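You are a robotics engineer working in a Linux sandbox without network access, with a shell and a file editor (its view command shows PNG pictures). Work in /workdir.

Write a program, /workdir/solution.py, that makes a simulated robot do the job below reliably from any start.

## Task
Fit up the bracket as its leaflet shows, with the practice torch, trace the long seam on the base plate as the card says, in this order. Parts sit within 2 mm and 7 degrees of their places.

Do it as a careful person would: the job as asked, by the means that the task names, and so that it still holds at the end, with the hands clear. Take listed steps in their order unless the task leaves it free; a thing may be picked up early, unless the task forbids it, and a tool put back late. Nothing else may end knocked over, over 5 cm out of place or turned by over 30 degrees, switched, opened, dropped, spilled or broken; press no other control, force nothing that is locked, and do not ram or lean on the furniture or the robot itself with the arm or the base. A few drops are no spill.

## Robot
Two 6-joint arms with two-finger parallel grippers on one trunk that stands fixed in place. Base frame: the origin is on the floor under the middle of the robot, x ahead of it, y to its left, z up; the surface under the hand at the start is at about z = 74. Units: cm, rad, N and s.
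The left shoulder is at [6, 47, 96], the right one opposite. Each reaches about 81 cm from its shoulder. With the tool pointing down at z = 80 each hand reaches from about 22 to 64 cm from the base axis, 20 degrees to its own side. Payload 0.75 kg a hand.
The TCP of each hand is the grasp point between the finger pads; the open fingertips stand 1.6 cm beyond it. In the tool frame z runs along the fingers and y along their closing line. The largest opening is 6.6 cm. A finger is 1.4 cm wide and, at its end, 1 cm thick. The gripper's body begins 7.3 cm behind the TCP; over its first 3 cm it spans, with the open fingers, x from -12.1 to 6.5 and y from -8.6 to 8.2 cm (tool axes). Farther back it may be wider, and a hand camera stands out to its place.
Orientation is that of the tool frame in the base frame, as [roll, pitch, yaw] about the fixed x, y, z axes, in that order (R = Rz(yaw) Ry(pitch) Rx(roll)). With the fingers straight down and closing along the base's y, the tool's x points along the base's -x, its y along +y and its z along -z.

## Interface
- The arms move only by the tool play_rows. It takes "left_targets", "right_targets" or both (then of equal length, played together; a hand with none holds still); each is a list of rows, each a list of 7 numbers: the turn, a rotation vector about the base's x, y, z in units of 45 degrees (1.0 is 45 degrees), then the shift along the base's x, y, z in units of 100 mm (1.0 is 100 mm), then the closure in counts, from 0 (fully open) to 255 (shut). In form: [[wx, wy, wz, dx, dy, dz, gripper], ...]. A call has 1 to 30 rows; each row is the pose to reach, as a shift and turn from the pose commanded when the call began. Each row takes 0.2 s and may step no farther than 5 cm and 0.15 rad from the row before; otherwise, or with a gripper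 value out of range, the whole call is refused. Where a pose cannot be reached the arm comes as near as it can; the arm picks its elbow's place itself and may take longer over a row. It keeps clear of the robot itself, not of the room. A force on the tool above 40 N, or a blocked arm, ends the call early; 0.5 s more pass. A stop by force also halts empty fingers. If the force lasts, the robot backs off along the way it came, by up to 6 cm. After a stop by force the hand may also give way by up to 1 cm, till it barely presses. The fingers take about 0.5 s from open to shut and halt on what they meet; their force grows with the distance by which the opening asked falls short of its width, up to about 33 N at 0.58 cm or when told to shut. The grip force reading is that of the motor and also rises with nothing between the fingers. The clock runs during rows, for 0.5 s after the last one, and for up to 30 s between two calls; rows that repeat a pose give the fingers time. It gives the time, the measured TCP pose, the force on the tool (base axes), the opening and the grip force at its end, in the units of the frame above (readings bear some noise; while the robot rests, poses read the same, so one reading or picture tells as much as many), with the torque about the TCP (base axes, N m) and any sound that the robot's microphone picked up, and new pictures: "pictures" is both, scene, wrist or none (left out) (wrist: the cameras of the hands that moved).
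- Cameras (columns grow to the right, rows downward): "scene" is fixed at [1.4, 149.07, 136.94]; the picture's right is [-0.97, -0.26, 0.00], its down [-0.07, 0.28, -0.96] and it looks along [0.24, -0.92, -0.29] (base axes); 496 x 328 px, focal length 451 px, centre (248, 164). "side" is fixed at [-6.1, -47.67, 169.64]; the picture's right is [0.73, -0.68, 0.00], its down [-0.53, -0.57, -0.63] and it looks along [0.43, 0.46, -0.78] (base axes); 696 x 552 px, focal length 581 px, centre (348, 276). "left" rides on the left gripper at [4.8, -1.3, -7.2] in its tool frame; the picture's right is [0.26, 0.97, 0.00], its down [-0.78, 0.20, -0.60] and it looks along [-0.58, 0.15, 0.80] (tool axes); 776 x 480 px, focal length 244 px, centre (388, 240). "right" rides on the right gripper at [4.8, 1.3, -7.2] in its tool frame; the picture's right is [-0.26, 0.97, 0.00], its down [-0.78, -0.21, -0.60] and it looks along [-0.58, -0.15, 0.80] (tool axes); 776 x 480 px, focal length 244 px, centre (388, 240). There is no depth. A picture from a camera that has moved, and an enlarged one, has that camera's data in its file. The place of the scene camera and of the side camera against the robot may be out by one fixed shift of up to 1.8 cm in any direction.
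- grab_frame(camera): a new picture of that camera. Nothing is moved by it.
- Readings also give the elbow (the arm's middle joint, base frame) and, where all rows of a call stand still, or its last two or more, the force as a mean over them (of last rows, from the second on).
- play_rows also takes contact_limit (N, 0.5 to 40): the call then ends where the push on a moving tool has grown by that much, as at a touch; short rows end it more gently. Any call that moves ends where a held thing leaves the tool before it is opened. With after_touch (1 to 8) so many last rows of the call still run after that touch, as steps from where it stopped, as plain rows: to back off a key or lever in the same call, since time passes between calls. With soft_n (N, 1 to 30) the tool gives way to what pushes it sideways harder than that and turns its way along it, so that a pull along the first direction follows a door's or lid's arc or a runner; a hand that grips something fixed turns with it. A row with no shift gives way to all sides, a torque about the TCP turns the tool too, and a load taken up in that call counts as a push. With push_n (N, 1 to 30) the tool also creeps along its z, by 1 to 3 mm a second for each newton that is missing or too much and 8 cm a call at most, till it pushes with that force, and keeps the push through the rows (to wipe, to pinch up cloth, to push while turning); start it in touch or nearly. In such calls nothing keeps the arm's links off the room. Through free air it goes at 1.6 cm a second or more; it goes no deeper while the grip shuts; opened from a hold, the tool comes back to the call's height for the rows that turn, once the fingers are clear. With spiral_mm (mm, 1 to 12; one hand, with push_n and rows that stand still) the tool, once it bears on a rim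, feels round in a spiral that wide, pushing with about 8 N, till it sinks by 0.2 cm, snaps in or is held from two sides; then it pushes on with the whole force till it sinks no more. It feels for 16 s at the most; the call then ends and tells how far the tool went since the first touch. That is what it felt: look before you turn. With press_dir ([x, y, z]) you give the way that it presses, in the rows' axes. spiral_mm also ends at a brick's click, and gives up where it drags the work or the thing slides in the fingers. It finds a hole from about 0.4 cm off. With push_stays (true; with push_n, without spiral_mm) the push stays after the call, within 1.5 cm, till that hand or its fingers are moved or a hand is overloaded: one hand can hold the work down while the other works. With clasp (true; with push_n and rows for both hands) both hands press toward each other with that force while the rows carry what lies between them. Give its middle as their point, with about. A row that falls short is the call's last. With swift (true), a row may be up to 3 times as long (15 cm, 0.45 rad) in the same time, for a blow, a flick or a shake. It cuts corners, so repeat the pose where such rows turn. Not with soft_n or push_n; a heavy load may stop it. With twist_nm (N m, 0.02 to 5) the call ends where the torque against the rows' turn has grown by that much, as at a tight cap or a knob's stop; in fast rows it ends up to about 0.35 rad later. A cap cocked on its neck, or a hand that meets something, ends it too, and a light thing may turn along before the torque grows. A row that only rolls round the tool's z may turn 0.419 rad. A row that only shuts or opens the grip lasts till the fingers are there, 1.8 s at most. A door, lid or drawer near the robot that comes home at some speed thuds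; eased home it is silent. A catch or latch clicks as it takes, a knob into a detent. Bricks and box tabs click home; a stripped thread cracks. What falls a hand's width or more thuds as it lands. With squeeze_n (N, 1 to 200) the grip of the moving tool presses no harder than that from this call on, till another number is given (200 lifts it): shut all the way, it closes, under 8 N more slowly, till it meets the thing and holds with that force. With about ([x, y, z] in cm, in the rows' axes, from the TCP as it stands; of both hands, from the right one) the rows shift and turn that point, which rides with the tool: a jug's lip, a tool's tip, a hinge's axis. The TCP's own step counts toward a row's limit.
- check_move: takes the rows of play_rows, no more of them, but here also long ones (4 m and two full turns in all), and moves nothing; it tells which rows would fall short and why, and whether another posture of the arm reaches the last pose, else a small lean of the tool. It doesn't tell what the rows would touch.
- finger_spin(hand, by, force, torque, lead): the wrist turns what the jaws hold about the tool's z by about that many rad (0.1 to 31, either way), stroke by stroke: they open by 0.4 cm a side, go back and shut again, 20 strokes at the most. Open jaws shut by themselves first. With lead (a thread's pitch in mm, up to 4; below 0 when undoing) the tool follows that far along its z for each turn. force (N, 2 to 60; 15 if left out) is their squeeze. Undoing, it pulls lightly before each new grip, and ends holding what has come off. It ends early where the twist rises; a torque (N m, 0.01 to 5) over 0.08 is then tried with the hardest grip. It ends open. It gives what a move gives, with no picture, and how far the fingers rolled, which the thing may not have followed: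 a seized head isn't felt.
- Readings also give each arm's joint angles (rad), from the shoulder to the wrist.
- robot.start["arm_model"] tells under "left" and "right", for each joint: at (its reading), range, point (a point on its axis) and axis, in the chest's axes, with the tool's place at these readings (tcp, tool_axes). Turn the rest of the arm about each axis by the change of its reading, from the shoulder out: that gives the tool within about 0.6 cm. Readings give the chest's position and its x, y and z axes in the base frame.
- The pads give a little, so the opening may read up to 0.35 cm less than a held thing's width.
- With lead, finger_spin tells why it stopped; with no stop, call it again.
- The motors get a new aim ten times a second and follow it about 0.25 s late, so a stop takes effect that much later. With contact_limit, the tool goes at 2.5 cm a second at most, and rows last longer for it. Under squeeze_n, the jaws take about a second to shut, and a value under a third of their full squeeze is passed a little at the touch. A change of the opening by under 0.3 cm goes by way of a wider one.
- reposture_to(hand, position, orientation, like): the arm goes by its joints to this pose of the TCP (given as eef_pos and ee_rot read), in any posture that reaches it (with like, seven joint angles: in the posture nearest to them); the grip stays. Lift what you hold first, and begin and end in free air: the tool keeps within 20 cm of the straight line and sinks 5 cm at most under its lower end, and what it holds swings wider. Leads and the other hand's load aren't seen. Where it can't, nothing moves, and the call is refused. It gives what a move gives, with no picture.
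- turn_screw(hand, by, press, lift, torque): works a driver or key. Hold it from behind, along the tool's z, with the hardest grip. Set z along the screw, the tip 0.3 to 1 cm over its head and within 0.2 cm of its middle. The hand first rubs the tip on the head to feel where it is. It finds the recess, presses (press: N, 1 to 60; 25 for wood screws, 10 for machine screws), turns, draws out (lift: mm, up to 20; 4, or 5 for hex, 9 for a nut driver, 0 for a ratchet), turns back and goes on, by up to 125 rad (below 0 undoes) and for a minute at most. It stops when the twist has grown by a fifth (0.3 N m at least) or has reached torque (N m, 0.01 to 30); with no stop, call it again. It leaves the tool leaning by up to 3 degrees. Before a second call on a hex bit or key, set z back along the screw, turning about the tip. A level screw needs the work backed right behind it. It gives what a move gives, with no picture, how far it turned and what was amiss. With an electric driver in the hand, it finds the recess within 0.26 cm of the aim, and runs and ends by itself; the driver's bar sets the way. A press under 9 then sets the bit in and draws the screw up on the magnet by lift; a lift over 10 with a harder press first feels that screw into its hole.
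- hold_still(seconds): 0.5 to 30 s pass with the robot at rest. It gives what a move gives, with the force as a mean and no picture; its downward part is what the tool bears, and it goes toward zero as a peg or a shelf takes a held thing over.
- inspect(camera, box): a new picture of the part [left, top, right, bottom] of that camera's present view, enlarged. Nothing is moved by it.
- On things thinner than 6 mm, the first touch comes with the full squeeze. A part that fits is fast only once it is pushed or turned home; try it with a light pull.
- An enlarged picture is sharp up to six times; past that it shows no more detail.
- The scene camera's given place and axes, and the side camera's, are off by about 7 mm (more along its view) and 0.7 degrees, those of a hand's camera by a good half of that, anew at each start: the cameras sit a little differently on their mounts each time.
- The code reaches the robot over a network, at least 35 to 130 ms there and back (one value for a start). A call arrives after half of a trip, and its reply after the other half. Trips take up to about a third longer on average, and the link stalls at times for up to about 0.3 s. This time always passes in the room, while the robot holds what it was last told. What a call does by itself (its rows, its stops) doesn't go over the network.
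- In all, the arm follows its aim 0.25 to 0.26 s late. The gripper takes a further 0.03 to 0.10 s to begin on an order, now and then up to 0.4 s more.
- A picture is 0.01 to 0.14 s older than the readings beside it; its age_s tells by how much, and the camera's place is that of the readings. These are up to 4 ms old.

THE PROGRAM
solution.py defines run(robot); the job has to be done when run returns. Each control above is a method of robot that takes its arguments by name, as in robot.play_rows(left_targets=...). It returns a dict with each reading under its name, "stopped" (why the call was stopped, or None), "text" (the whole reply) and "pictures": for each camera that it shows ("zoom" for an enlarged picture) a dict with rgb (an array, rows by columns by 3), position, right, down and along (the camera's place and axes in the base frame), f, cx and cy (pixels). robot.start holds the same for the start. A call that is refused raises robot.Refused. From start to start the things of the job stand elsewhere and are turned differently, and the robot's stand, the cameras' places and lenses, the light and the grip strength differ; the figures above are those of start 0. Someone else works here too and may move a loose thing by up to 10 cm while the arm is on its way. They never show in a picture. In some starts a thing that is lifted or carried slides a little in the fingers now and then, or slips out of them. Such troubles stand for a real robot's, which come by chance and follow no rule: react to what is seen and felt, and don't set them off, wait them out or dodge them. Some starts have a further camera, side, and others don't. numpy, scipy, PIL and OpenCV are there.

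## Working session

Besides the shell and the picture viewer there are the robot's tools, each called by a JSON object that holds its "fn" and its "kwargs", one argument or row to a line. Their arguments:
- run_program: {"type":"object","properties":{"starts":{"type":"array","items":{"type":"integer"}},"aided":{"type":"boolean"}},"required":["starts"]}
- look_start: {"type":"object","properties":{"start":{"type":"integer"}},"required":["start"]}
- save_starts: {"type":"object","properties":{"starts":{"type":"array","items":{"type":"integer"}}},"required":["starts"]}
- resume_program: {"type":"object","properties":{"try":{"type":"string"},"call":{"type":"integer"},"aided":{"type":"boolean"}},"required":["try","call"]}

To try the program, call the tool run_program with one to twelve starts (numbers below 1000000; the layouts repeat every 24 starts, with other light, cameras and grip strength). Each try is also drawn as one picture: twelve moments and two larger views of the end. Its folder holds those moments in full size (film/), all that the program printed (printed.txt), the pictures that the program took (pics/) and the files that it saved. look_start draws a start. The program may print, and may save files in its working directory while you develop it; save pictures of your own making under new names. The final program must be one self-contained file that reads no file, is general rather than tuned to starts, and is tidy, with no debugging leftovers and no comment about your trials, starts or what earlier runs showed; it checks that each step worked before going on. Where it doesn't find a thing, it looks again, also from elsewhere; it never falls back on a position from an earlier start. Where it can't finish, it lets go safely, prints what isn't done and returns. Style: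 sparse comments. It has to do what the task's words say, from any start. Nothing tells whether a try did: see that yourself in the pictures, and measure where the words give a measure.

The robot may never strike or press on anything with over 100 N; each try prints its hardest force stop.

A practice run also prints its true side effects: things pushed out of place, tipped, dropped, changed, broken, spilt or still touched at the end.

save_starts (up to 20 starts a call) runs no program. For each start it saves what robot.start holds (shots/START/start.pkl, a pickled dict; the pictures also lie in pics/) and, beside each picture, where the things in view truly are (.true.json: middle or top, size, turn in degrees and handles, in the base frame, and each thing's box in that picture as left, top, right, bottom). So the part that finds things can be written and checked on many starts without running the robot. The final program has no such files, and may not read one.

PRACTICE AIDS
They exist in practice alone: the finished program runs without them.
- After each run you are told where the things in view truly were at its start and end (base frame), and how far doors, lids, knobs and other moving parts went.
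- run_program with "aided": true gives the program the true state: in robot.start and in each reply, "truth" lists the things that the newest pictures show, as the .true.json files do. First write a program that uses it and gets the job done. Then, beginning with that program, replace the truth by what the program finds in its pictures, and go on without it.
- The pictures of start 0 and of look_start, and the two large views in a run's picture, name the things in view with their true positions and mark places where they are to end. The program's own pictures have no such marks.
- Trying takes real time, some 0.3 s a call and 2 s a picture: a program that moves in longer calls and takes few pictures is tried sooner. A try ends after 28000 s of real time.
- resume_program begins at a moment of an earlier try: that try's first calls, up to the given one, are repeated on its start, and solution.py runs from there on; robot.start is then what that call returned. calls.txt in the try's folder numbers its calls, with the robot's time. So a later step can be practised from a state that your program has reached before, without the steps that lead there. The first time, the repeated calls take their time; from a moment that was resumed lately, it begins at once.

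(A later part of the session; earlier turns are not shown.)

```bash
cd /workdir && cat src/a_geom.py src/b_models.py src/c_arm.py src/d_belief.py
```

```text
"""Fits up the bracket in its jig, then traces the long seam with the practice torch."""
import contextlib
import copy
import functools
import itertools
from collections import namedtuple

import cv2
import numpy as np
from scipy.linalg import block_diag
from scipy.sparse.csgraph import dijkstra
from scipy.spatial import ConvexHull, KDTree
from scipy.spatial.transform import Rotation

HANDS = ('left', 'right')
TABLE = 74.0
EX, EY, EZ = np.eye(3)
norm = np.linalg.norm
rad = np.radians


class Trouble(Exception):
    """A step did not work."""


class Lost(Trouble):
    """The named thing is not where it was thought to be."""


# ---------------------------------------------------------------- geometry

def unit(v):
    v = np.asarray(v, float)
    return v / np.maximum(norm(v, axis=-1, keepdims=True), 1e-12)


def skew(v):
    return np.cross(np.eye(3), np.asarray(v)[..., None, :])


def rot(v):
    angle, k = norm(v, axis=-1)[..., None, None], skew(unit(v))
    return np.eye(3) + np.sin(angle) * k + (1 - np.cos(angle)) * k @ k


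def rotvec(R):
    return Rotation.from_matrix(R).as_rotvec()


def turn_onto(a, b):
    axis = np.cross(a, b) + 1e-9 * np.cross(a, [0.6, 0.7, 0.4])
    return rot(unit(axis) * np.arctan2(norm(axis), np.dot(a, b)))


def pose(p=(0, 0, 0), R=np.eye(3)):
    T = np.zeros(np.broadcast_shapes(np.shape(p)[:-1], R.shape[:-2]) + (4, 4))
    T[..., :3, :3], T[..., :3, 3], T[..., 3, 3] = R, p, 1
    return T


def spun(axis, angles):
    return pose(R=rot(np.multiply.outer(angles, axis)))


def inv(T):
    R = np.swapaxes(T[..., :3, :3], -1, -2)
    return pose(-(R @ T[..., :3, 3:])[..., 0], R)


def apply(T, points):
    turned = np.asarray(points, float) @ np.swapaxes(T[..., :3, :3], -1, -2)
    return turned + (T[..., None, :3, 3] if np.ndim(points) > 1 else T[..., :3, 3])


def shifted(T, step):
    return pose(T[..., :3, 3] + step, T[..., :3, :3])


def nudge(twist):
    return pose(twist[..., 3:], rot(twist[..., :3]))


def twist_of(T):
    return np.r_[rotvec(T[:3, :3]), T[:3, 3]]


def adjoint(T):
    A = np.zeros((6, 6))
    A[:3, :3] = A[3:, 3:] = T[:3, :3]
    A[3:, :3] = skew(T[:3, 3]) @ T[:3, :3]
    return A


def gap(A, B):
    """Distance and angle between poses."""
    cos = ((A[..., :3, :3] * B[..., :3, :3]).sum((-1, -2)) - 1) / 2
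    return norm(A[..., :3, 3] - B[..., :3, 3], axis=-1), np.arccos(np.clip(cos, -1, 1))


def between(A, B, count):
    """Poses on the straight way from A (left out) to B."""
    share = np.arange(1, count + 1)[:, None] / count
    R = rot(share * rotvec(B[:3, :3] @ A[:3, :3].T)) @ A[:3, :3]
    return pose(A[:3, 3] + share * (B[:3, 3] - A[:3, 3]), R)


def tool_axes(along, closing):
    x = unit(np.cross(closing, along))
    z = np.broadcast_to(unit(along), x.shape)
    return np.stack([x, np.cross(z, x), z], -1)


def grid(*values):
    return np.array(list(itertools.product(*values)), float)


def ring(centre, axis, radius, count=20):
    R = turn_onto(EZ, unit(axis))
    a = np.arange(count) * 2 * np.pi / count
    return np.asarray(centre) + radius * np.stack([np.cos(a), np.sin(a)], 1) @ R[:, :2].T


def rod(a, b, ra, rb=None, count=20):
    axis = np.subtract(b, a)
    return np.vstack([ring(a, axis, ra, count), ring(b, axis, rb or ra, count)])


def oblong(x0, x1, y0, y1, z):
    return np.array([[x0, y0, z], [x1, y0, z], [x1, y1, z], [x0, y1, z]], float)


def slab(outline, thickness=0.5):
    return np.array([[x, side * thickness / 2, z] for x, z in outline for side in (-1, 1)])


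class Shape:
    """Convex solids, which hide and collide, and points on the edges that pictures show."""

    def __init__(self, pitch=0.1):
        self.pitch, self.planes, self.corners = pitch, [], np.zeros((0, 3))
        self.marks, self.faces, self.paints = np.zeros((0, 15)), [], {}

    def edge(self, a, b, n1, n2, smooth=False, slop=0.02, tint=0):
        count = max(1, int(norm(b - a) / self.pitch))
        at = a + (np.arange(count)[:, None] + 0.5) / count * (b - a)
        rest = np.tile(np.r_[unit(b - a), n1, n2, smooth, slop, tint], (count, 1))
        self.marks = np.vstack([self.marks, np.hstack([at, rest])])
        return self

    def solid(self, points, slop=0.02, tint=0, smooth=False):
        hull = ConvexHull(points)
        planes = np.vstack([hull.equations, np.c_[np.eye(3), -points.max(0)], np.c_[-np.eye(3), points.min(0)]])
        self.planes.append(planes[np.unique(planes.round(5) + 0.0, axis=0, return_index=True)[1]])
        self.corners = np.vstack([self.corners, points[hull.vertices]])
        self.faces.extend(points[hull.simplices])
        normals = hull.equations[:, :3]
        for i, others in enumerate(hull.neighbors if slop else []):
            for k, j in enumerate(others):
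                cos = normals[i] @ normals[j]
                if i < j and cos < 0.9999:
                    a, b = points[np.delete(hull.simplices[i], k)]
                    self.edge(a, b, normals[i], normals[j], smooth or cos > 0.5, slop, tint)
        return self

    def tube(self, path, radius, slop, count=20):
        """A bent rod, of which only the silhouette shows."""
        for a, b in zip(np.array(path), np.array(path[1:])):
            starts, ends = np.split(rod(a, b, radius, count=count), 2)
            sides = unit(starts + np.roll(starts, 1, 0) - 2 * a)
            for k in range(count):
                self.edge(starts[k], ends[k], sides[k], sides[(k + 1) % count], True, slop)
            self.solid(rod(a, b, radius - 0.02, count=8), None)
        return self

    def outline(self, points, normal, slop=0.02):
        for a, b in zip(points, np.roll(points, 1, 0)):
            self.edge(a, b, normal, normal, slop=slop)
        return self

    def paint(self, tint, points):
        """Points that show a tint, or do not where it is negative."""
        self.paints[tint] = np.array(points, float)
        return self

    def skin(self, spacing):
        """Points all over the surface, the outermost first."""
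        points = [self.corners]
        for face in self.faces:
            count = int(norm(face - np.roll(face, 1, 0), axis=1).max() / spacing * 2) + 1
            points.append(np.array([[i, j, count - i - j] for i in range(count + 1) for j in range(count + 1 - i)]) @ face / count)
        points = np.vstack(points)
        first = len(self.corners)
        points[first:] = points[first:][np.argsort(-norm(points[first:] - points.mean(0), axis=1))]
        tree, keep = KDTree(points), np.ones(len(points), bool)
        for i in range(len(points)):
            if keep[i]:
                keep[tree.query_ball_point(points[i], spacing * 0.8)] = False
                keep[i] = True
        return points[keep]


# ---------------------------------------------------------------- the things, in their own frames (cm)

RED, BLUE, TEAL, COPPER, YELLOW, CREAM, STEEL, BLACK = range(1, 9)
BLOCK_TOP = 2.8
PIN_HOLES = (-9.7, 9.7)
SLOTS = [(-6.11, -5.5, -1.46, 0.25), (-4.66, -2.15, 1.29, 1.9), (1.35, 3.86, 1.29, 1.9), (6.83, 7.44, -1.86, 0.85)]
NOZZLE = unit([0, 1, -1])
TIP = np.array([0, 17.35, -6.95])


def jig_shape():
    s = Shape()
    s.solid(np.vstack([grid((-13.47, 13.47), (-5.46, 5.46), (0, 0.9)), oblong(-13.37, 13.37, -5.38, 5.38, 1)]), 0.06, BLUE)
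    s.outline(oblong(-5, 5, -5.2, -3.8, 1), EZ, 0.03).paint(BLUE, grid((-6.5, 0, 6.5), (-2.5, 4), (1,)))
    for k in (-1, 1):
        s.solid(grid((8.4 * k, 11.8 * k), (-3.7, 3.7), (1, BLOCK_TOP)))
        s.outline(ring([9.7 * k, 0, BLOCK_TOP], EZ, 0.48), EZ)
        profile = [(0, 0), (0.65, 0), (0.65, 0.78), (0.31, 0.78), (0, 0.38)]
        s.solid(np.array([[(11.08 + a) * k, y, BLOCK_TOP + z] for a, z in profile for y in (-1.2, 1.2)]), 0.04)
        for side in (-1, 1):
            s.solid(np.array([[x * k, (2.98 + a) * side, BLOCK_TOP + z] for a, z in profile for x in (9.2, 10.8)]), 0.04)
    return s


def board_shape():
    s = Shape(0.15).solid(grid((-12, 12), (-14.5, 14.5), (0, 1.2)), 0.04, CREAM)
    s.paint(CREAM, grid((-10, 0, 10), (-3, 7), (1.2,))).paint(-CREAM, ring([0, 0, 0], EZ, 19, 8))
    for k in (-1, 1):
        s.solid(grid((8.0 * k, 9.0 * k), (-13.0, -6.0), (1.2, 2.4)), None)
        s.solid(rod([9.5 * k, 1.5, 1.2], [9.5 * k, 1.5, 3.4], 0.9), 0.04)
        s.outline(ring([9.5 * k, 1.5, 3.4], EZ, 0.47), EZ, 0.04)
    behind_web = (s.marks[:, 1] > 14) & (abs(s.marks[:, 0]) < 8)
    s.marks = s.marks[~behind_web]
    return s


def base_shape():
    s = Shape().solid(grid((-11, 11), (-2.9, 2.9), (-0.3, 0.3))).paint(STEEL, grid((-8.3, 0, 8.3), (-1.7, 1.7), (0,)))
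    for k in (-1, 1):
        for slot in SLOTS:
            s.outline(oblong(*slot, 0.3 * k), EZ * k)
        for x in PIN_HOLES:
            s.outline(ring([x, 0, 0.3 * k], EZ, 0.48), EZ * k)
    return s


def plate_shape(outline, tabs):
    s = Shape().solid(slab(outline)).paint(STEEL, (slab(outline)[::2] + slab(outline).mean(0)) / 2)
    for a, b in tabs:
        foot = grid((a + 0.12, b - 0.12), (-0.15, 0.15), (-0.6,))
        s.solid(np.vstack([grid((a, b), (-0.25, 0.25), (0, -0.35)), foot]), 0.04)
    return s


def pin_shape():
    s = Shape(0.05).solid(np.vstack([rod([0, 0, 0], [0, 0, 2.25], 0.89), ring([0, 0, 2.4], EZ, 0.8)]), 0.03, RED)
    s.paint(RED, grid((-0.3, 0.3), (0,), (0.5, 1.9)))
    return s.solid(np.vstack([rod([0, 0, 0], [0, 0, -1.85], 0.4), ring([0, 0, -2], EZ, 0.28)]), 0.03)


def torch_shape():
    s = Shape()
    ball = unit(np.array([v for v in itertools.product((-1, 0, 1), repeat=3) if any(v)]))
    s.solid((grid((-0.67, 0.67), (-5.5, 5.37), (-0.94, 0.94))[:, None] + 0.82 * ball).reshape(-1, 3), 0.04, TEAL, smooth=True)
    s.solid(rod([0, -6.2, 0], [0, -8.5, 0], 1.41, 1.1), 0.06, smooth=True)
    s.solid(rod([0, 6, 0], [0, 7.1, 0], 1.0), None)
    back = [TIP - NOZZLE * d for d in (7.19, 3.1, 1.38, 0.15)]
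    s.tube([[0, 7.1, 0], [0, 8.9, 0], [0, 10, -0.12], [0, 11, -0.62], back[0]], 0.68, 0.05)
    s.solid(np.vstack([rod(back[0], back[1], 0.95), ring(back[2], NOZZLE, 0.685)]), 0.03, COPPER)
    s.paint(TEAL, grid((0,), (-5, -2, 2, 5), (0,))).paint(COPPER, [TIP - NOZZLE * d for d in (2.5, 4.3, 6.2)])
    return s.solid(np.vstack([rod(back[2], back[3], 0.195, count=12), ring(TIP, NOZZLE, 0.08, 12)]), 0.02, YELLOW, True)


def rest_shape():
    s = Shape(0.15).solid(grid((-4, 4), (-7, 7), (0, 0.4)), 0.06)
    for k in (-1, 1):
        s.solid(grid((-2.2, 2.2), (4.8 * k, 5.6 * k), (0.4, 6.6)), 0.06)
        for side in (-1, 1):
            prong = [(1.7, 6.6), (2.2, 6.6), (1.7, 7.8), (2.4, 9.8), (2.9, 9.7)]
            s.solid(np.array([[x * side, y * k, z] for x, z in prong for y in (4.8, 5.6)]), 0.1)
    return s.paint(BLACK, oblong(-3, 3, -5.5, 5.5, 0.4)).paint(-BLACK, ring([0, 0, 0], EZ, 10, 6) * [0.8, 1, 1])


def sign_shape(width):
    """A printed card that leans back on its foot."""
    def face(across, up):
        return np.array([[x * width / 2, -9.6 + 13.9 * y, 0.2 + 26.2 * y] for x, y in grid(across, up)])

    s = Shape(0.4).solid(np.vstack([face((-1, 1), (0, 1)) + 0.1 * EY, oblong(-width / 2, width / 2, -9.5, 9.6, 0)]), None)
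    s.outline(face((-1, 1), (0, 1))[[0, 1, 3, 2]], unit([0, -26.2, 13.9]), 0.15)
    s.paint(CREAM, face((-0.85, 0, 0.85), (0.08, 0.45, 0.8))).paint(-CREAM, face((-1.12, -0.4, 0.4, 1.12), (-0.1, 1.08)))
    return s.paint(YELLOW if width < 40 else -YELLOW, face((-0.9, -0.3, 0.3, 0.9), (0.9, 0.97)))


def finger_shape(side):
    """A finger, with its pad in the plane y = 0."""
    p = np.array([[0.94, -0.01, 1.47], [-0.04, -0.03, 1.43], [-2.165, 0.56, -4.5], [1.67, 0.44, -2.5],
                  [0.305, 0.17, -0.285], [-1.19, 0.575, -4.5], [0.74, 0.395, -2.5], [0.91, 0.14, 1.55],
                  [1.72, 1.9, -2.5], [-0.04, 0.14, 1.5], [-2.6, 0.7, -5.8], [-2.6, 2.6, -5.8], [1.9, 0.6, -3.5],
                  [1.9, 2.3, -3.5]]) * [1, side, 1]
    s = Shape()
    for a, b in ((0, 1), (1, 2), (0, 3), (4, 5), (4, 6)):
        s.edge(p[a], p[b], -EY * side, -EY * side)
    s.edge(p[7], p[8], EX, EX)
    return s, Shape().solid(p, None).solid(KNUCKLE * [1, side, 1], None)


KNUCKLE = np.array([[x, y, z] for x, z in ((1.8, -3.3), (2.65, -4.6), (2.7, -5.5), (2.3, -6.3), (1.6, -7.3), (-2.6, -7.3),
                                           (-2.6, -5.5)) for y in (0.65, 2.6)])
FINGERS = {side: finger_shape(side) for side in (-1, 1)}
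FINGER_BULK = {side: Shape().solid(np.array([[x, y * side, z] for z, xs, ys in (
    (1.6, (-0.7, 0.9), (0, 1.0)), (-1.6, (-1.2, 1.5), (0, 1.6)), (-3.5, (-1.9, 1.9), (0.5, 2.3)),
    (-5.5, (-2.6, 2.7), (0.65, 2.6)), (-7.3, (-2.6, 2.3), (0.65, 2.6))) for x in xs for y in ys]), None) for side in (-1, 1)}
GUSSET = [(-1.85, 0), (1.85, 0), (1.85, 5.15), (0.83, 5.15), (-1.85, 1.4)]
END_PLATE = [(-2.6, 0), (2.6, 0), (2.6, 6.6), (-0.07, 6.6), (-2.6, 3.4)]
WEB = [(-7.2, 0), (7.2, 0), (7.2, 6), (-7.2, 6)]
SHAPES = {
    'jig': jig_shape(), 'board': board_shape(), 'base': base_shape(), 'pin': pin_shape(), 'torch': torch_shape(),
    'rest': rest_shape(), 'leaflet': sign_shape(42), 'card': sign_shape(30),
    'web': plate_shape(WEB, [(-4.2, -1.8), (1.8, 4.2)]),
    'gusset': plate_shape(GUSSET, [(-0.8, 0.8)]),
    'end': plate_shape(END_PLATE, [(-1.8, 0.8)]),
}
FIXTURES = ('jig', 'card', 'leaflet', 'board', 'rest')
SIGNS = ('card', 'leaflet')
PLATES = ('web', 'gusset', 'end')
WEIGHT = {'base': 5.9, 'web': 3.4, 'gusset': 0.55, 'end': 1.2, 'pin': 0.2, 'torch': 3.8}
ACROSS = rot(EZ * np.pi / 2)
ON_BOARD = {'base': pose([0, -9.5, 2.7]), 'web': pose([0, 12, 1.2]),
            'gusset': pose([-3.2, 1.5, 1.2], ACROSS), 'end': pose([3.2, 2.0, 1.2], ACROSS)}
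SKINS = {kind: shape.skin(0.9) for kind, shape in SHAPES.items() if kind not in SIGNS}


def kind_of(name):
    return name.split()[0]


def shape_of(name):
    return SHAPES[kind_of(name)]


# ---------------------------------------------------------------- the arms

SHOULDER = {'left': np.array([6, 47, 96.0]), 'right': np.array([6, -47, 96.0])}
LINKS = np.array([[0, 0, 0], [5.95, 0, 30], [0, 0, 20], [0, 0, 10], [0, 0, 10.47], [0, 0, 9.51]])
AXES = (2, 1, 1, 2, 1, 2)
LOW = np.array([-2.0, -1.2, 0.42, -2.8, 0.12, -3.0])
HIGH = np.array([2.0, 1.2, 2.9, 2.8, 2.15, 3.0])
MASSES = np.array([0, 0.8, 0.32, 0.41, 0.12, 0.7])
FRICTION = np.array([0.0028, 0.007, 0.0015, 0.003, 0.0025, 0.003])
FRICTION_PER_LOAD = np.array([0, 0.0018, 0.0014, 0, 0, 0])
SAG = np.array([0, 0.0033, 0.0021, 0.011, 0, 0])
SAG_PER_LOAD = np.array([0, 0.0078, 0.0025, 0.016, 0.016, 0])
MOST_LIFT = 10.8
WOBBLE = np.array([0.004, 0.08])
# Spreads of the joints' offsets, of their give under load, and of twists of the arm's stand and of the hand.
ERROR_SPREADS = np.array([[0.02, 0.007, 0.007, 0.05, 0.035, 0.055], [0, 0.0006, 0.0006, 0.003, 0.003, 0.003],
                          [0.007, 0.007, 0.005, 1.3, 1.3, 0.4], [0.005, 0.005, 0.005, 0.12, 0.08, 0.12]])
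USUAL_POSTURES = np.array([[0.6, 0.7, 1.1, 0, 1.3, 0.6], [0.7, 0.1, 1.7, 0, 1.3, 0.7]])


def other(hand):
    return HANDS[hand == 'left']


def spin(axis, angles):
    R = np.zeros(np.shape(angles) + (3, 3))
    i, j = (axis + 1) % 3, (axis + 2) % 3
    R[..., axis, axis] = 1
    R[..., i, i] = R[..., j, j] = np.cos(angles)
    R[..., j, i] = np.sin(angles)
    R[..., i, j] = -np.sin(angles)
    return R


def chain(hand, q):
    """For joint angles (..., 6): the tool's pose, and each joint's place and axis."""
    q = np.asarray(q, float)
    R, p = np.eye(3), np.broadcast_to(SHOULDER[hand], q.shape[:-1] + (3,))
    places, axes = [], []
    for j, axis in enumerate(AXES):
        R = R @ spin(axis, q[..., j])
        places.append(p)
        axes.append(R[..., axis])
        p = p + R @ LINKS[j]
    return pose(p, R), np.stack(places, -2), np.stack(axes, -2)


def tool_at(hand, q):
    return chain(hand, q)[0]


def joints_for(hand, T):
    """Joint angles for tool poses (..., 4, 4); NaN where the arm is too short."""
    upper, fore, crook = norm(LINKS[1]), 30.0, np.arctan2(LINKS[1, 0], LINKS[1, 2])
    w = T[..., :3, 3] - T[..., :3, 2] * LINKS[4:, 2].sum() - SHOULDER[hand]
    cos = ((w ** 2).sum(-1) - upper ** 2 - fore ** 2) / (2 * upper * fore)
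    bend = np.arccos(np.where(abs(cos) <= 1, cos, np.nan))
    waist = np.arctan2(w[..., 1], w[..., 0])
    lean = np.arctan2(norm(w[..., :2], axis=-1), w[..., 2]) - np.arctan2(fore * np.sin(bend), upper + fore * cos)
    M = np.swapaxes(spin(2, waist) @ spin(1, lean + bend), -1, -2) @ T[..., :3, :3]
    return np.stack([waist, lean - crook, bend + crook, np.arctan2(M[..., 1, 2], M[..., 0, 2]),
                     np.arccos(np.clip(M[..., 2, 2], -1, 1)), np.arctan2(M[..., 2, 1], -M[..., 2, 0])], -1)


def leeway(q):
    """How far the joints stay from their limits and from the stretched postures; below 0 out of reach."""
    return np.nan_to_num(np.minimum(q - LOW, HIGH - q).min(-1), nan=-1)


def gravity(T, places, axes):
    """The torque (N m) that the arm's weight puts on each joint."""
    centres = np.concatenate([(places[..., 1:, :] + places[..., :-1, :]) / 2, apply(T, [[-1.2, 0, -9.5]])], -2)
    beyond = np.triu(np.ones((6, 6))) * MASSES
    moments = beyond @ centres - beyond.sum(1)[:, None] * places
    return (axes * np.cross(moments, -0.0981 * EZ)).sum(-1)


def tool_error(hand, q, errors):
    """The twist from the tool as read to the true tool, for error parameters (..., 24) of unit spread."""
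    T, places, axes = chain(hand, q)
    offset, give, stand, mount = np.moveaxis(errors.reshape(errors.shape[:-1] + (4, 6)) * ERROR_SPREADS, -2, 0)
    slip = offset + give * (gravity(T, places, axes) - [0, 7, 3.3, 0, 0, 0])
    turn = (slip[..., None] * axes).sum(-2) + stand[..., :3]
    shift = (slip[..., None] * np.cross(axes, T[..., None, :3, 3] - places)).sum(-2) + stand[..., 3:]
    own = np.stack([turn, shift], -2) @ T[..., :3, :3]
    return own.reshape(own.shape[:-2] + (6,)) + mount


def burdens(hand, q, weight):
    """The torques of the arm's own weight, and of a weight in its hand."""
    T, places, axes = chain(hand, q)
    return gravity(T, places, axes), weight / 100 * (axes * np.cross(EZ, T[..., None, :3, 3] - places)).sum(-1)


def shoulder_load(hand, q, weight):
    return sum(burdens(hand, q, weight))[..., 1]


def joint_lag(hand, q, way, weight):
    """How far the command leads a joint that comes to rest after turning that way."""
    own, load = burdens(hand, q, weight)
    return way * (FRICTION + FRICTION_PER_LOAD * abs(own + load)) - SAG * own - SAG_PER_LOAD * load


def jacobian(hand, q, point):
    """How the joints turn the tool and shift that point of it."""
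    T, places, axes = chain(hand, q)
    return np.c_[axes, np.cross(axes, apply(T, point) - places)].T


def sparing(hand, start, path, weight):
    """The path, with the tool pitching instead wherever the shoulder would have to lift too much."""
    path, before, angles = path.copy(), start[1], np.linspace(-0.4, 0.4, 321)
    for q in path:
        if q[1] < before and shoulder_load(hand, q, weight) > MOST_LIFT + 0.3:
            T, _, axes = chain(hand, q)
            options = joints_for(hand, T @ pose(1.5 * EZ) @ spun(axes[1] @ T[:3, :3], angles) @ pose(-1.5 * EZ))
            cost = abs(options - q).max(1) + 40 * (before - options[:, 1]).clip(0)
            q[:] = options[np.where(leeway(options) > -0.1, cost, np.inf).argmin()] if leeway(q) > -0.1 else q
        before = q[1]
    return path


# ---------------------------------------------------------------- what is known, and how well

class Belief:
    """A Kalman filter over a tree of frames. Each frame's error is a twist in its own axes."""

    def __init__(self):
        self.parent, self.local, self.span, self.values = {}, {}, {}, {}
        self.P = np.zeros((0, 0))

    def saved(self):
        return copy.deepcopy(vars(self))

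    def restore(self, state):
        vars(self).update(copy.deepcopy(state))

    def claim(self, name, size):
        if name not in self.span:
            self.span[name] = slice(len(self.P), len(self.P) + size)
            self.P = np.pad(self.P, (0, size))
        span = self.span[name]
        self.P[span] = self.P[:, span] = 0
        return span

    def put(self, name, parent, T, turn, shift):
        """Start a frame afresh; its spreads are given along the parent's axes."""
        self.claim(name, 6)
        self.parent[name], self.local[name] = parent, T
        self.loosen(name, turn, shift, pose(R=T[:3, :3].T))

    def fix(self, name, parent, T):
        self.parent[name], self.local[name] = parent, T

    def unknowns(self, name, size):
        span = self.claim(name, size)
        self.P[span, span], self.values[name] = np.eye(size), np.zeros(size)

    def rewrite(self, name, J):
        """The frame's error becomes J times the present errors."""
        span, rows = self.span[name], J @ self.P
        self.P[span], self.P[:, span] = rows, rows.T
        self.P[span, span] = rows @ J.T

    def attach(self, name, parent):
        T, J = self.relative(name, parent)
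        self.rewrite(name, J)
        self.fix(name, parent, T)

    def loosen(self, name, turn, shift, about=np.eye(4)):
        A = adjoint(about) * np.r_[np.broadcast_to(turn, 3), np.broadcast_to(shift, 3)]
        self.P[self.span[name], self.span[name]] += A @ A.T

    def frame(self, name, step=None):
        """The pose of a frame, and the base-frame twist that each error gives it."""
        if name is None:
            return np.eye(4), np.zeros((6, len(self.P)))
        T, J = self.frame(self.parent[name], step)
        T = T @ self.local[name]
        if name in self.span:
            if step is not None:
                T = T @ nudge(step[self.span[name]])
            J[:, self.span[name]] += adjoint(T)
        return T, J

    def where(self, name, seen_from=None):
        return inv(self.frame(seen_from)[0]) @ self.frame(name)[0]

    def relative(self, name, seen_from, step=None):
        (A, JA), (B, JB) = self.frame(seen_from, step), self.frame(name, step)
        return inv(A) @ B, adjoint(inv(B)) @ (JB - JA)

    def gain(self, H, info):
        PH = self.P @ H.T
        return PH @ np.linalg.solve(np.eye(len(H)) + info @ H @ PH, np.eye(len(H)))

    def accept(self, step, H, info):
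        self.P -= self.gain(H, info) @ info @ H @ self.P
        self.P = (self.P + self.P.T) / 2
        for name, span in self.span.items():
            if name in self.values:
                self.values[name] += step[span]
            else:
                self.local[name] = self.local[name] @ nudge(step[span])

    def measure(self, H, miss, spread):
        info = np.diag(np.broadcast_to(spread, len(H)) ** -2.0)
        self.accept(self.gain(H, info) @ info @ miss, H, info)

    def spread(self, name, seen_from, point=(0, 0, 0)):
        """Covariance of a point of one frame, as seen from another, in the first one's axes."""
        H = (adjoint(pose(-np.asarray(point, float))) @ self.relative(name, seen_from)[1])[3:]
        return H @ self.P @ H.T
```

```bash
cd /workdir && cat src/e_vision.py src/f_body.py
```

```text
# ---------------------------------------------------------------- pictures

def ramp(x, lo, hi):
    return np.clip((x - lo) / (hi - lo), 0, 1)


def tint_of(rgb, tint):
    """How much each pixel looks like that paint, from 0 to 1."""
    r, g, b = np.moveaxis(np.log(rgb + 4.0), -1, 0)
    if tint == RED:
        return ramp(r - 2 * g + b, 0.2, 0.6) * ramp(r - g, 0.25, 0.5) * ramp(r, 3.2, 3.6)
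    if tint == BLUE:
        return ramp(b - r, 0.05, 0.45) * ramp(b - g, 0.04, 0.16)
    if tint == TEAL:
        return ramp(g - r, 0.05, 0.45) * ramp(b - g, 0.25, 0.12)
    if tint == COPPER:
        return ramp(r - g, 0.38, 0.6) * ramp(g - b, 0.2, 0.4)
    if tint == YELLOW:
        return ramp(g - b, 0.65, 1.1) * ramp(r - g, 0.5, 0.35)
    if tint == STEEL:
        return ramp(r - b, 0.48, 0.36) * ramp(r - b, -0.3, -0.2) * ramp(r - g, -0.2, -0.1)
    if tint == BLACK:
        return ramp(g, 4.7, 4.3) * ramp(abs(r - b), 0.4, 0.25)
    return ramp(r - b, 0.48, 0.34) * ramp(r - b, -0.05, 0.05) * ramp(g, 4.1, 4.5)


class Picture:
    def __init__(self, camera, data):
        self.camera, self.rgb, self.f = camera, data['rgb'], data['f']
        self.centre = np.array([data['cx'], data['cy']]) - 0.5
        self.size = np.array(self.rgb.shape[1::-1])
        axes = np.array([data['right'], data['down'], data['along']], float).T
        self.given = pose(data['position'], Rotation.from_matrix(axes).as_matrix())
        self.blurs = {}

    def blurred(self, scale):
        if scale not in self.blurs:
            self.blurs[scale] = cv2.GaussianBlur(self.rgb.astype('f4'), (0, 0), 0.6 * scale)
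        return self.blurs[scale]

    def pixels(self, points):
        return points[..., :2] / np.maximum(points[..., 2:], 1e-3) * self.f + self.centre

    def rays(self, pixels):
        return np.concatenate([(pixels - self.centre) / self.f, np.ones(np.shape(pixels)[:-1] + (1,))], -1)

    def shows(self, points, border=3):
        uv = self.pixels(points)
        return (points[..., 2] > 2) & ((uv > border) & (uv < self.size - border)).all(-1)


def hidden(points, shape, T, margin):
    """Which points (camera axes) lie behind the shape at T, grown by the margin."""
    back = inv(T)
    eye, ends = back[:3, 3], apply(back, points)
    result = np.zeros(len(points), bool)
    for planes in shape.planes:
        start = planes[:, :3] @ eye + planes[:, 3] - margin
        slope = (ends - eye) @ planes[:, :3].T
        t = -start / np.where(abs(slope) < 1e-9, 1e-9, slope)
        enter = np.where(slope < 0, t, 0).max(1)
        result |= np.maximum(enter, 0) < np.where(slope >= 0, t, 1).min(1).clip(max=1)
    return result


def edges_in_view(picture, shape, T, blockers, most=350):
    marks = shape.marks
    view = unit(inv(T)[:3, 3] - marks[:, :3])
    a, b = (marks[:, 6:9] * view).sum(1), (marks[:, 9:12] * view).sum(1)
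    rim = (a > 0) != (b > 0)
    keep = np.where(marks[:, 12] > 0, rim, np.maximum(a, b) > 0.1) & picture.shows(apply(T, marks[:, :3]))
    marks = np.c_[marks, rim][keep]
    length = norm(picture.pixels(apply(T, marks[:, :3] + marks[:, 3:6] * shape.pitch))
                  - picture.pixels(apply(T, marks[:, :3])), axis=1)
    spacing = max(3, length.sum() / most)
    marks = marks[np.diff(np.cumsum(np.r_[spacing / 2, length]) // spacing) > 0]
    for blocker in [(shape, T, -0.015)] + blockers:
        marks = marks[~hidden(apply(T, marks[:, :3]), *blocker)]
    return marks


def project_edges(picture, marks, T):
    """Pixels of edge points, the edges' outward normals, their depths, and how a twist moves them along those."""
    points = apply(T, marks[:, :3])
    uv = picture.pixels(points)
    along = unit(picture.pixels(points + 0.01 * marks[:, 3:6] @ T[:3, :3].T) - uv)
    across = along[:, ::-1] * [1, -1]
    pull = np.c_[across, -(across * points[:, :2]).sum(1) / points[:, 2]] * picture.f / points[:, 2:] @ T[:3, :3]
    side = np.where((pull * (marks[:, 6:9] + marks[:, 9:12])).sum(1) < 0, -1, 1)[:, None]
    return uv, across * side, points[:, 2], np.hstack([np.cross(marks[:, :3], pull), pull]) * side


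def edge_peaks(picture, marks, uv, across, scale, reach):
    """How edge-like the picture is at steps across each edge, and the peaks' exact offsets."""
    steps = np.arange(-reach - 2, reach + 3)
    along = across[:, ::-1] * [1, -1]
    profile = 0
    for k in (-2, -1, 0, 1, 2):
        at = (uv + along * k * (0.4 + 0.6 * scale))[:, None] + steps[:, None] * scale * across[:, None]
        profile = profile + cv2.remap(picture.blurred(scale), at.astype('f4'), None, cv2.INTER_LINEAR,
                                      borderMode=cv2.BORDER_REPLICATE) / 5
    rise = profile[:, 2:] - profile[:, :-2]
    height = norm(rise, axis=-1)
    contrast = norm(rise / (profile[:, 1:-1] + 30), axis=-1)
    strength = contrast ** 2 / (contrast ** 2 + 0.09 ** 2)
    for tint in np.unique(marks[:, 14]):
        rows = (marks[:, 14] == tint) & (marks[:, 15] > 0)
        if tint and rows.any():
            paint = cv2.blur(tint_of(profile[rows], tint), (3, 1))
            paint = np.pad(paint, ((0, 0), (2, 2)), 'edge')
            drop = ramp(paint[:, :-6] - paint[:, 6:], 0, 0.6)
            strength[rows] *= 0.35 + 0.65 * drop if tint in (RED, TEAL, BLUE) else 0.7 + 0.3 * drop
    before, mid, after = height[:, :-2], height[:, 1:-1], height[:, 2:]
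    peak = (mid >= before) & (mid > after)
    exact = (before - after) / np.minimum(2 * (before + after - 2 * mid), -1e-6)
    return strength[:, 1:-1] * peak, (steps[2:-2] + exact * peak) * scale


def spread_of(peaks, width):
    radius = int(2.5 * width) + 1
    padded = np.pad(peaks, ((0, 0), (radius, radius)))
    return np.max([padded[:, radius + k:padded.shape[1] - radius + k] * np.exp(-0.5 * (k / width) ** 2)
                   for k in range(-radius, radius + 1)], 0)


def best_twist(peaks, slopes, mean, cov, rng, count=1200):
    """Annealed search, within the prior, for the twists that lay most edge points on edges."""
    values, vectors = np.linalg.eigh(cov)
    root = vectors * np.sqrt(values.clip(1e-14))
    values, vectors = np.linalg.eigh((slopes @ root).T @ (slopes @ root) / len(slopes))
    values, root = values[-12:].clip(1e-9), root @ vectors[:, -12:]
    gains, offset = (slopes @ root).astype('f4'), (slopes @ mean).astype('f4')
    reach, rows = peaks.shape[1] // 2, np.arange(len(peaks))
    crowd = rng.normal(size=(count * 3, len(values))) * 1.2
    for width in (4, 4, 3, 3, 2.2, 1.6, 1.2, 0.9):
        table = np.pad(spread_of(peaks, width), ((0, 0), (1, 1)), constant_values=0.1)
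        table -= 0.6 * cv2.blur(table, (int(width) * 8 + 9, 1))
        at = np.rint(crowd.astype('f4') @ gains.T + offset).astype(int).clip(-reach - 1, reach + 1) + reach + 1
        score = table[rows, at].mean(1) - 0.004 * (crowd ** 2).sum(1)
        elite = crowd[np.argsort(-score)[:40]]
        jitter = rng.normal(size=(count, len(values))) * np.minimum(0.4, 0.35 * width / np.sqrt(values))
        crowd = np.vstack([elite, elite[rng.integers(40, size=count)] + jitter])
    return mean + root @ elite[0]


def fit(belief, picture, shapes, blockers, rng):
    """Lay the shapes' edges on the picture. Gives the share of each that lies on edges, and the filter's update."""
    eye = picture.camera + ' camera'
    step = np.zeros(len(belief.P))
    window, update, shares = None, None, {}
    for _ in range(7):
        views = {name: belief.relative(name, eye, step) for name in shapes}
        screens = blockers(step)
        seen = {name: edges_in_view(picture, shapes[name], T, [b for n, b in screens if n != name])
                for name, (T, _) in views.items()}
        seen = {name: marks for name, marks in seen.items() if len(marks) >= 10}
        if not seen:
            return {}, None
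        parts = [project_edges(picture, marks, views[name][0]) for name, marks in seen.items()]
        marks, H = np.vstack(list(seen.values())), np.vstack([views[name][1] for name in seen])
        uv, across, depth = (np.concatenate([part[k] for part in parts]) for k in range(3))
        slopes = block_diag(*[part[3] for part in parts])
        counts = [len(m) for m in seen.values()]
        cov = H @ belief.P @ H.T
        if window is None:
            window = 3 * np.percentile(np.sqrt(((slopes @ cov) * slopes).sum(1)), 85) + 3
        scale = int(np.clip(np.ceil(window / 30), 1, 8))
        peaks, offsets = edge_peaks(picture, marks, uv, across, scale, int(min(window / scale, 45)) + 3)
        twist = np.zeros(len(H))
        if window > 5:
            mean = -H @ step
            if update is not None:
                near = slopes.T @ slopes / len(marks) * len(seen) / (window / 3) ** 2
                mean, cov = twist, np.linalg.solve(np.eye(len(H)) + cov @ near, cov)
            some = slice(None, None, len(marks) // 400 + 1)
            twist = best_twist(peaks[some], slopes[some] / scale, mean, (cov + cov.T) / 2, rng)
        noise = np.hypot(0.4 * scale, marks[:, 13] * picture.f / depth)
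        independent = np.repeat([min(0.3, 20 / count) for count in counts], counts)
        rows = np.arange(len(marks))
        for slack in (2.5, 2, 1.5, 1.5):
            width = slack * np.maximum(noise, 0.7 * scale)
            votes = peaks * np.exp(-0.5 * ((offsets - (slopes @ twist)[:, None]) / width[:, None]) ** 2)
            best = votes.argmax(1)
            weight = votes[rows, best] * independent / noise ** 2
            info = slopes.T @ (slopes * weight[:, None])
            total = belief.gain(H, info) @ (slopes.T @ (weight * offsets[rows, best]) + info @ H @ step)
            twist = H @ (total - step)
        step, update = total, (total, H, info)
        shares = {name: (v.mean(), len(v)) for name, v in zip(seen, np.split(votes.max(1), np.cumsum(counts)))}
        moved = abs(slopes @ twist).mean()
        if window <= 5 and moved < 0.3:
            break
        window = max(4 * scale, 0.25 * moved)
    return shares, update


def smoothed(image, width):
    return cv2.GaussianBlur(image.astype('f4'), (0, 0), width)


class Clues:
    """Maps of a picture's edges and paints, for a quick test of many poses."""

    def __init__(self, picture, eye, free, unexplained):
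        light = np.log(picture.blurred(1) + 12)
        slope = (cv2.Sobel(light, -1, 1, 0) + 1j * cv2.Sobel(light, -1, 0, 1)) / 8
        edges = (slope ** 2).sum(-1) / (smoothed((abs(slope) ** 2).sum(-1), 1.5) + 0.03 ** 2) * free * unexplained
        self.picture, self.eye, self.free, self.edges = picture, eye, free, np.dstack([edges.real, edges.imag, free])
        self.tint = functools.cache(lambda tint: tint_of(picture.blurred(1), tint))

    def blur(self, places, step):
        return max(0.5 * step * self.picture.f / norm(places[:, :3, 3].mean(0) - self.eye[:3, 3]), 1.2)

    def sample(self, image, points):
        """Values at points (N, 3, M) in the camera's axes."""
        at = points[:, :2] * (np.float32(self.picture.f) / points[:, 2:].clip(1)) + self.picture.centre.astype('f4')[:, None]
        return np.concatenate([cv2.remap(image, *np.ascontiguousarray(part.swapaxes(0, 1)), cv2.INTER_LINEAR)
                               for part in np.array_split(at, len(at) // 30000 + 1)])

    def painted(self, shape, places, step):
        """How well the picture's paints suit the shape at each place; what it does not show counts a little."""
        T, result = (inv(self.eye) @ places)[:, :3].astype('f4'), 1
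        for tint, points in shape.paints.items():
            image = smoothed(((self.tint(tint) if tint > 0 else 1 - self.tint(-tint)) - 0.4) * self.free, self.blur(places, step) / 2)
            result = result * (0.46 + 0.9 * self.sample(image, T @ np.c_[points, np.ones(len(points))].T.astype('f4')).mean(1))
        return result ** len(shape.paints) ** -0.5

    def edged(self, shape, places, step, rng):
        """The same for its edges."""
        blur, count = self.blur(places, step), int(110 / (1.1 - shape.marks[:, 12].mean()))
        edges = smoothed(self.edges, blur) * np.float32([0.5 + 0.6 * blur, 0.5 + 0.6 * blur, 1])
        marks = shape.marks[((np.arange(count) + rng.uniform(size=count)) * len(shape.marks) / count).astype(int)].astype('f4')
        scores = []
        for part in np.array_split(inv(self.eye) @ places, len(places) // 500 + 1):
            eyes, R = inv(part)[:, :3, 3].astype('f4'), part[:, :3, :3].reshape(-1, 3).astype('f4')
            a, b = (eyes @ n.T > (n * marks[:, :3]).sum(1) for n in (marks[:, 6:9], marks[:, 9:12]))
            p, d = ((R @ v.T).reshape(len(part), 3, -1) for v in (marks[:, :3], marks[:, 3:6]))
            p += part[:, :3, 3:].astype('f4')
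            u, v = (d[:, k] - p[:, k] * d[:, 2] / p[:, 2].clip(1) for k in (0, 1))
            found, length = self.sample(edges, p), np.sqrt(u * u + v * v) + 1e-6
            along = (found[..., 0] * (v * v - u * u) - 2 * found[..., 1] * u * v) / length ** 2 + 0.25 * (1 - found[..., 2])
            length *= (a != b) + 0.4 * (a & b & (marks[:, 12] == 0)).astype('f4')
            scores.append((along.clip(-0.2, 1) * length).sum(1) / (length.sum(1) + 1))
        return np.concatenate(scores)


def distinct(places, merits, points, apart, most):
    """The best of the places, in order, each with one of the points well away from where those before have it."""
    points, chosen, merits = apply(places, points), [], merits.copy()
    while len(chosen) < most and merits.max() > 0:
        chosen.append(merits.argmax())
        merits[norm(points - points[chosen[-1]], axis=-1).max(1) < apart] = 0
    return np.array(chosen, int)


def search(views, kind, places, step, rng):
    """Climb from the likeliest of many places. Gives unlike poses and their merits, the best first."""
    shape, loose = SHAPES[kind], kind not in FIXTURES
    size = norm(np.ptp(shape.corners, axis=0))
    points = np.array([[0, 0, -2], [0, 0, 2.4]]) if kind == 'pin' else np.eye(3) * size / 2
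    jitter = np.array([loose * 1.5 / size, loose * 1.5 / size, 2 / size, 1, 1, loose * (len(views) > 1)]) * step / 2
    if not len(places):
        return np.eye(4)[None], np.zeros(1)
    paint = np.mean([view.painted(shape, places, step) for view in views], 0)
    places = places[np.argsort(-paint)[:min(40000, (paint > 0.6 * paint.max()).sum())]]

    def merits(tries, step):
        return np.mean([view.edged(shape, tries, step, rng) * view.painted(shape, tries, step) for view in views], 0) + 0.2

    merit = merits(places, step)
    for most, shrink in ((150, 1), (100, 0.8), (60, 0.6), (40, 0.45), (30, 0.35), (20, 0.25), (20, 0.2)):
        top = np.argsort(-merit)[:3000]
        places = places[top][distinct(places[top], merit[top], points, step, most)]
        twists = rng.normal(size=(len(places), 40, 6)) * jitter * shrink * (np.arange(40) > 0)[:, None]
        tries = pose(places[:, None, :3, 3] + twists[..., 3:], rot(twists[..., :3]) @ places[:, None, :3, :3])
        merit = merits(tries.reshape(-1, 4, 4), step * shrink).reshape(tries.shape[:2])
        places, merit = tries[np.arange(len(tries)), merit.argmax(1)], merit.max(1)
    best = distinct(places, merit, points, 2 * step, 20)
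    return places[best], merit[best] - 0.2


# ---------------------------------------------------------------- the robot's bulk

def palm_shape(side):
    s = Shape().solid(np.vstack([grid((-3.9, 3.5), (-2.5, 2.5), (-10.5, -7.3)),
                                 grid((-2.4, 2.4), (-8.3, 8.3), (-10.5, -7.3))]), None)
    s.solid(rod([0, 0, -10.5], [0, 0, -22.5], 3.7, count=8), None)
    s.solid(slab([(-12.1, -12.3), (-10.8, -9.8), (-6.3, -11.4), (-3.8, -11.5), (-3.8, -14), (-7.5, -14.4)], 4.6), None)
    return s.solid(grid((3.5, 6.6), (0.2 * side, 2.6 * side), (-10.2, -7.6)), None)


PALM = {'left': palm_shape(-1), 'right': palm_shape(1)}
PALM_SKIN = {hand: np.array([p for p in PALM[hand].skin(1.7) if p[2] > -13] + [p for p in PALM[hand].skin(3.5) if p[2] <= -13])
             for hand in HANDS}
FINGER_SKIN = np.array([p for p in FINGER_BULK[1].skin(0.7) if p[2] > -1] + [p for p in FINGER_BULK[1].skin(1.3) if p[2] <= -1])
LIMB = Shape().solid(rod([0, 0, -2], [0, 0, 31], 4.6, count=8), None)
FOREARM_SKIN = np.vstack([ring([0, 0, z], EZ, 4.6, 6) for z in range(6, 31, 4)])
STAND = Shape().solid(grid((-24, 18.5), (-61, 61), (70, 83.5)), None)
for _hand in HANDS:
    STAND.solid(rod(SHOULDER[_hand] - 13 * EZ, SHOULDER[_hand] + 4 * EZ, 10, 7, 8), None)
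MOST_OPEN = 6.6


def hand_skin(hand, opening):
    finger = FINGER_SKIN + EY * opening / 2
    return np.vstack([finger, finger * [1, -1, 1], PALM_SKIN[hand]])


def hand_bulk(hand, T, opening):
    return [(PALM[hand], T)] + [(FINGER_BULK[k], T @ pose(EY * k * opening / 2)) for k in (-1, 1)]


def limbs(hand, q):
    """Poses of the upper arm and the forearm."""
    _, places, axes = chain(hand, q)
    return [pose(places[..., a, :], tool_axes(places[..., b, :] - places[..., a, :], axes[..., 1, :]))
            for a, b in ((1, 2), (2, 4))]


def distances(points, obstacles, most, floor=TABLE):
    """How far points (..., 3) are from the floor and the obstacles, up to a bound; below 0 inside."""
    flat = points.reshape(-1, 3).astype('f4')
    result = np.minimum(flat[:, 2] - floor, most)
    for shape, T in obstacles:
        corners = apply(T, shape.corners)
        low, high = corners.min(0) - most, corners.max(0) + most
        near = np.flatnonzero(flat[:, 2] < high[2])
        near = near[((flat[near] > low) & (flat[near] < high)).all(1)]
        if len(near):
            local = apply(inv(T), flat[near]).T
            result[near] = np.min([result[near]] + [(p[:, :3] @ local + p[:, 3:]).max(0) for p in shape.planes], 0)
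    return result.reshape(points.shape[:-1])
```

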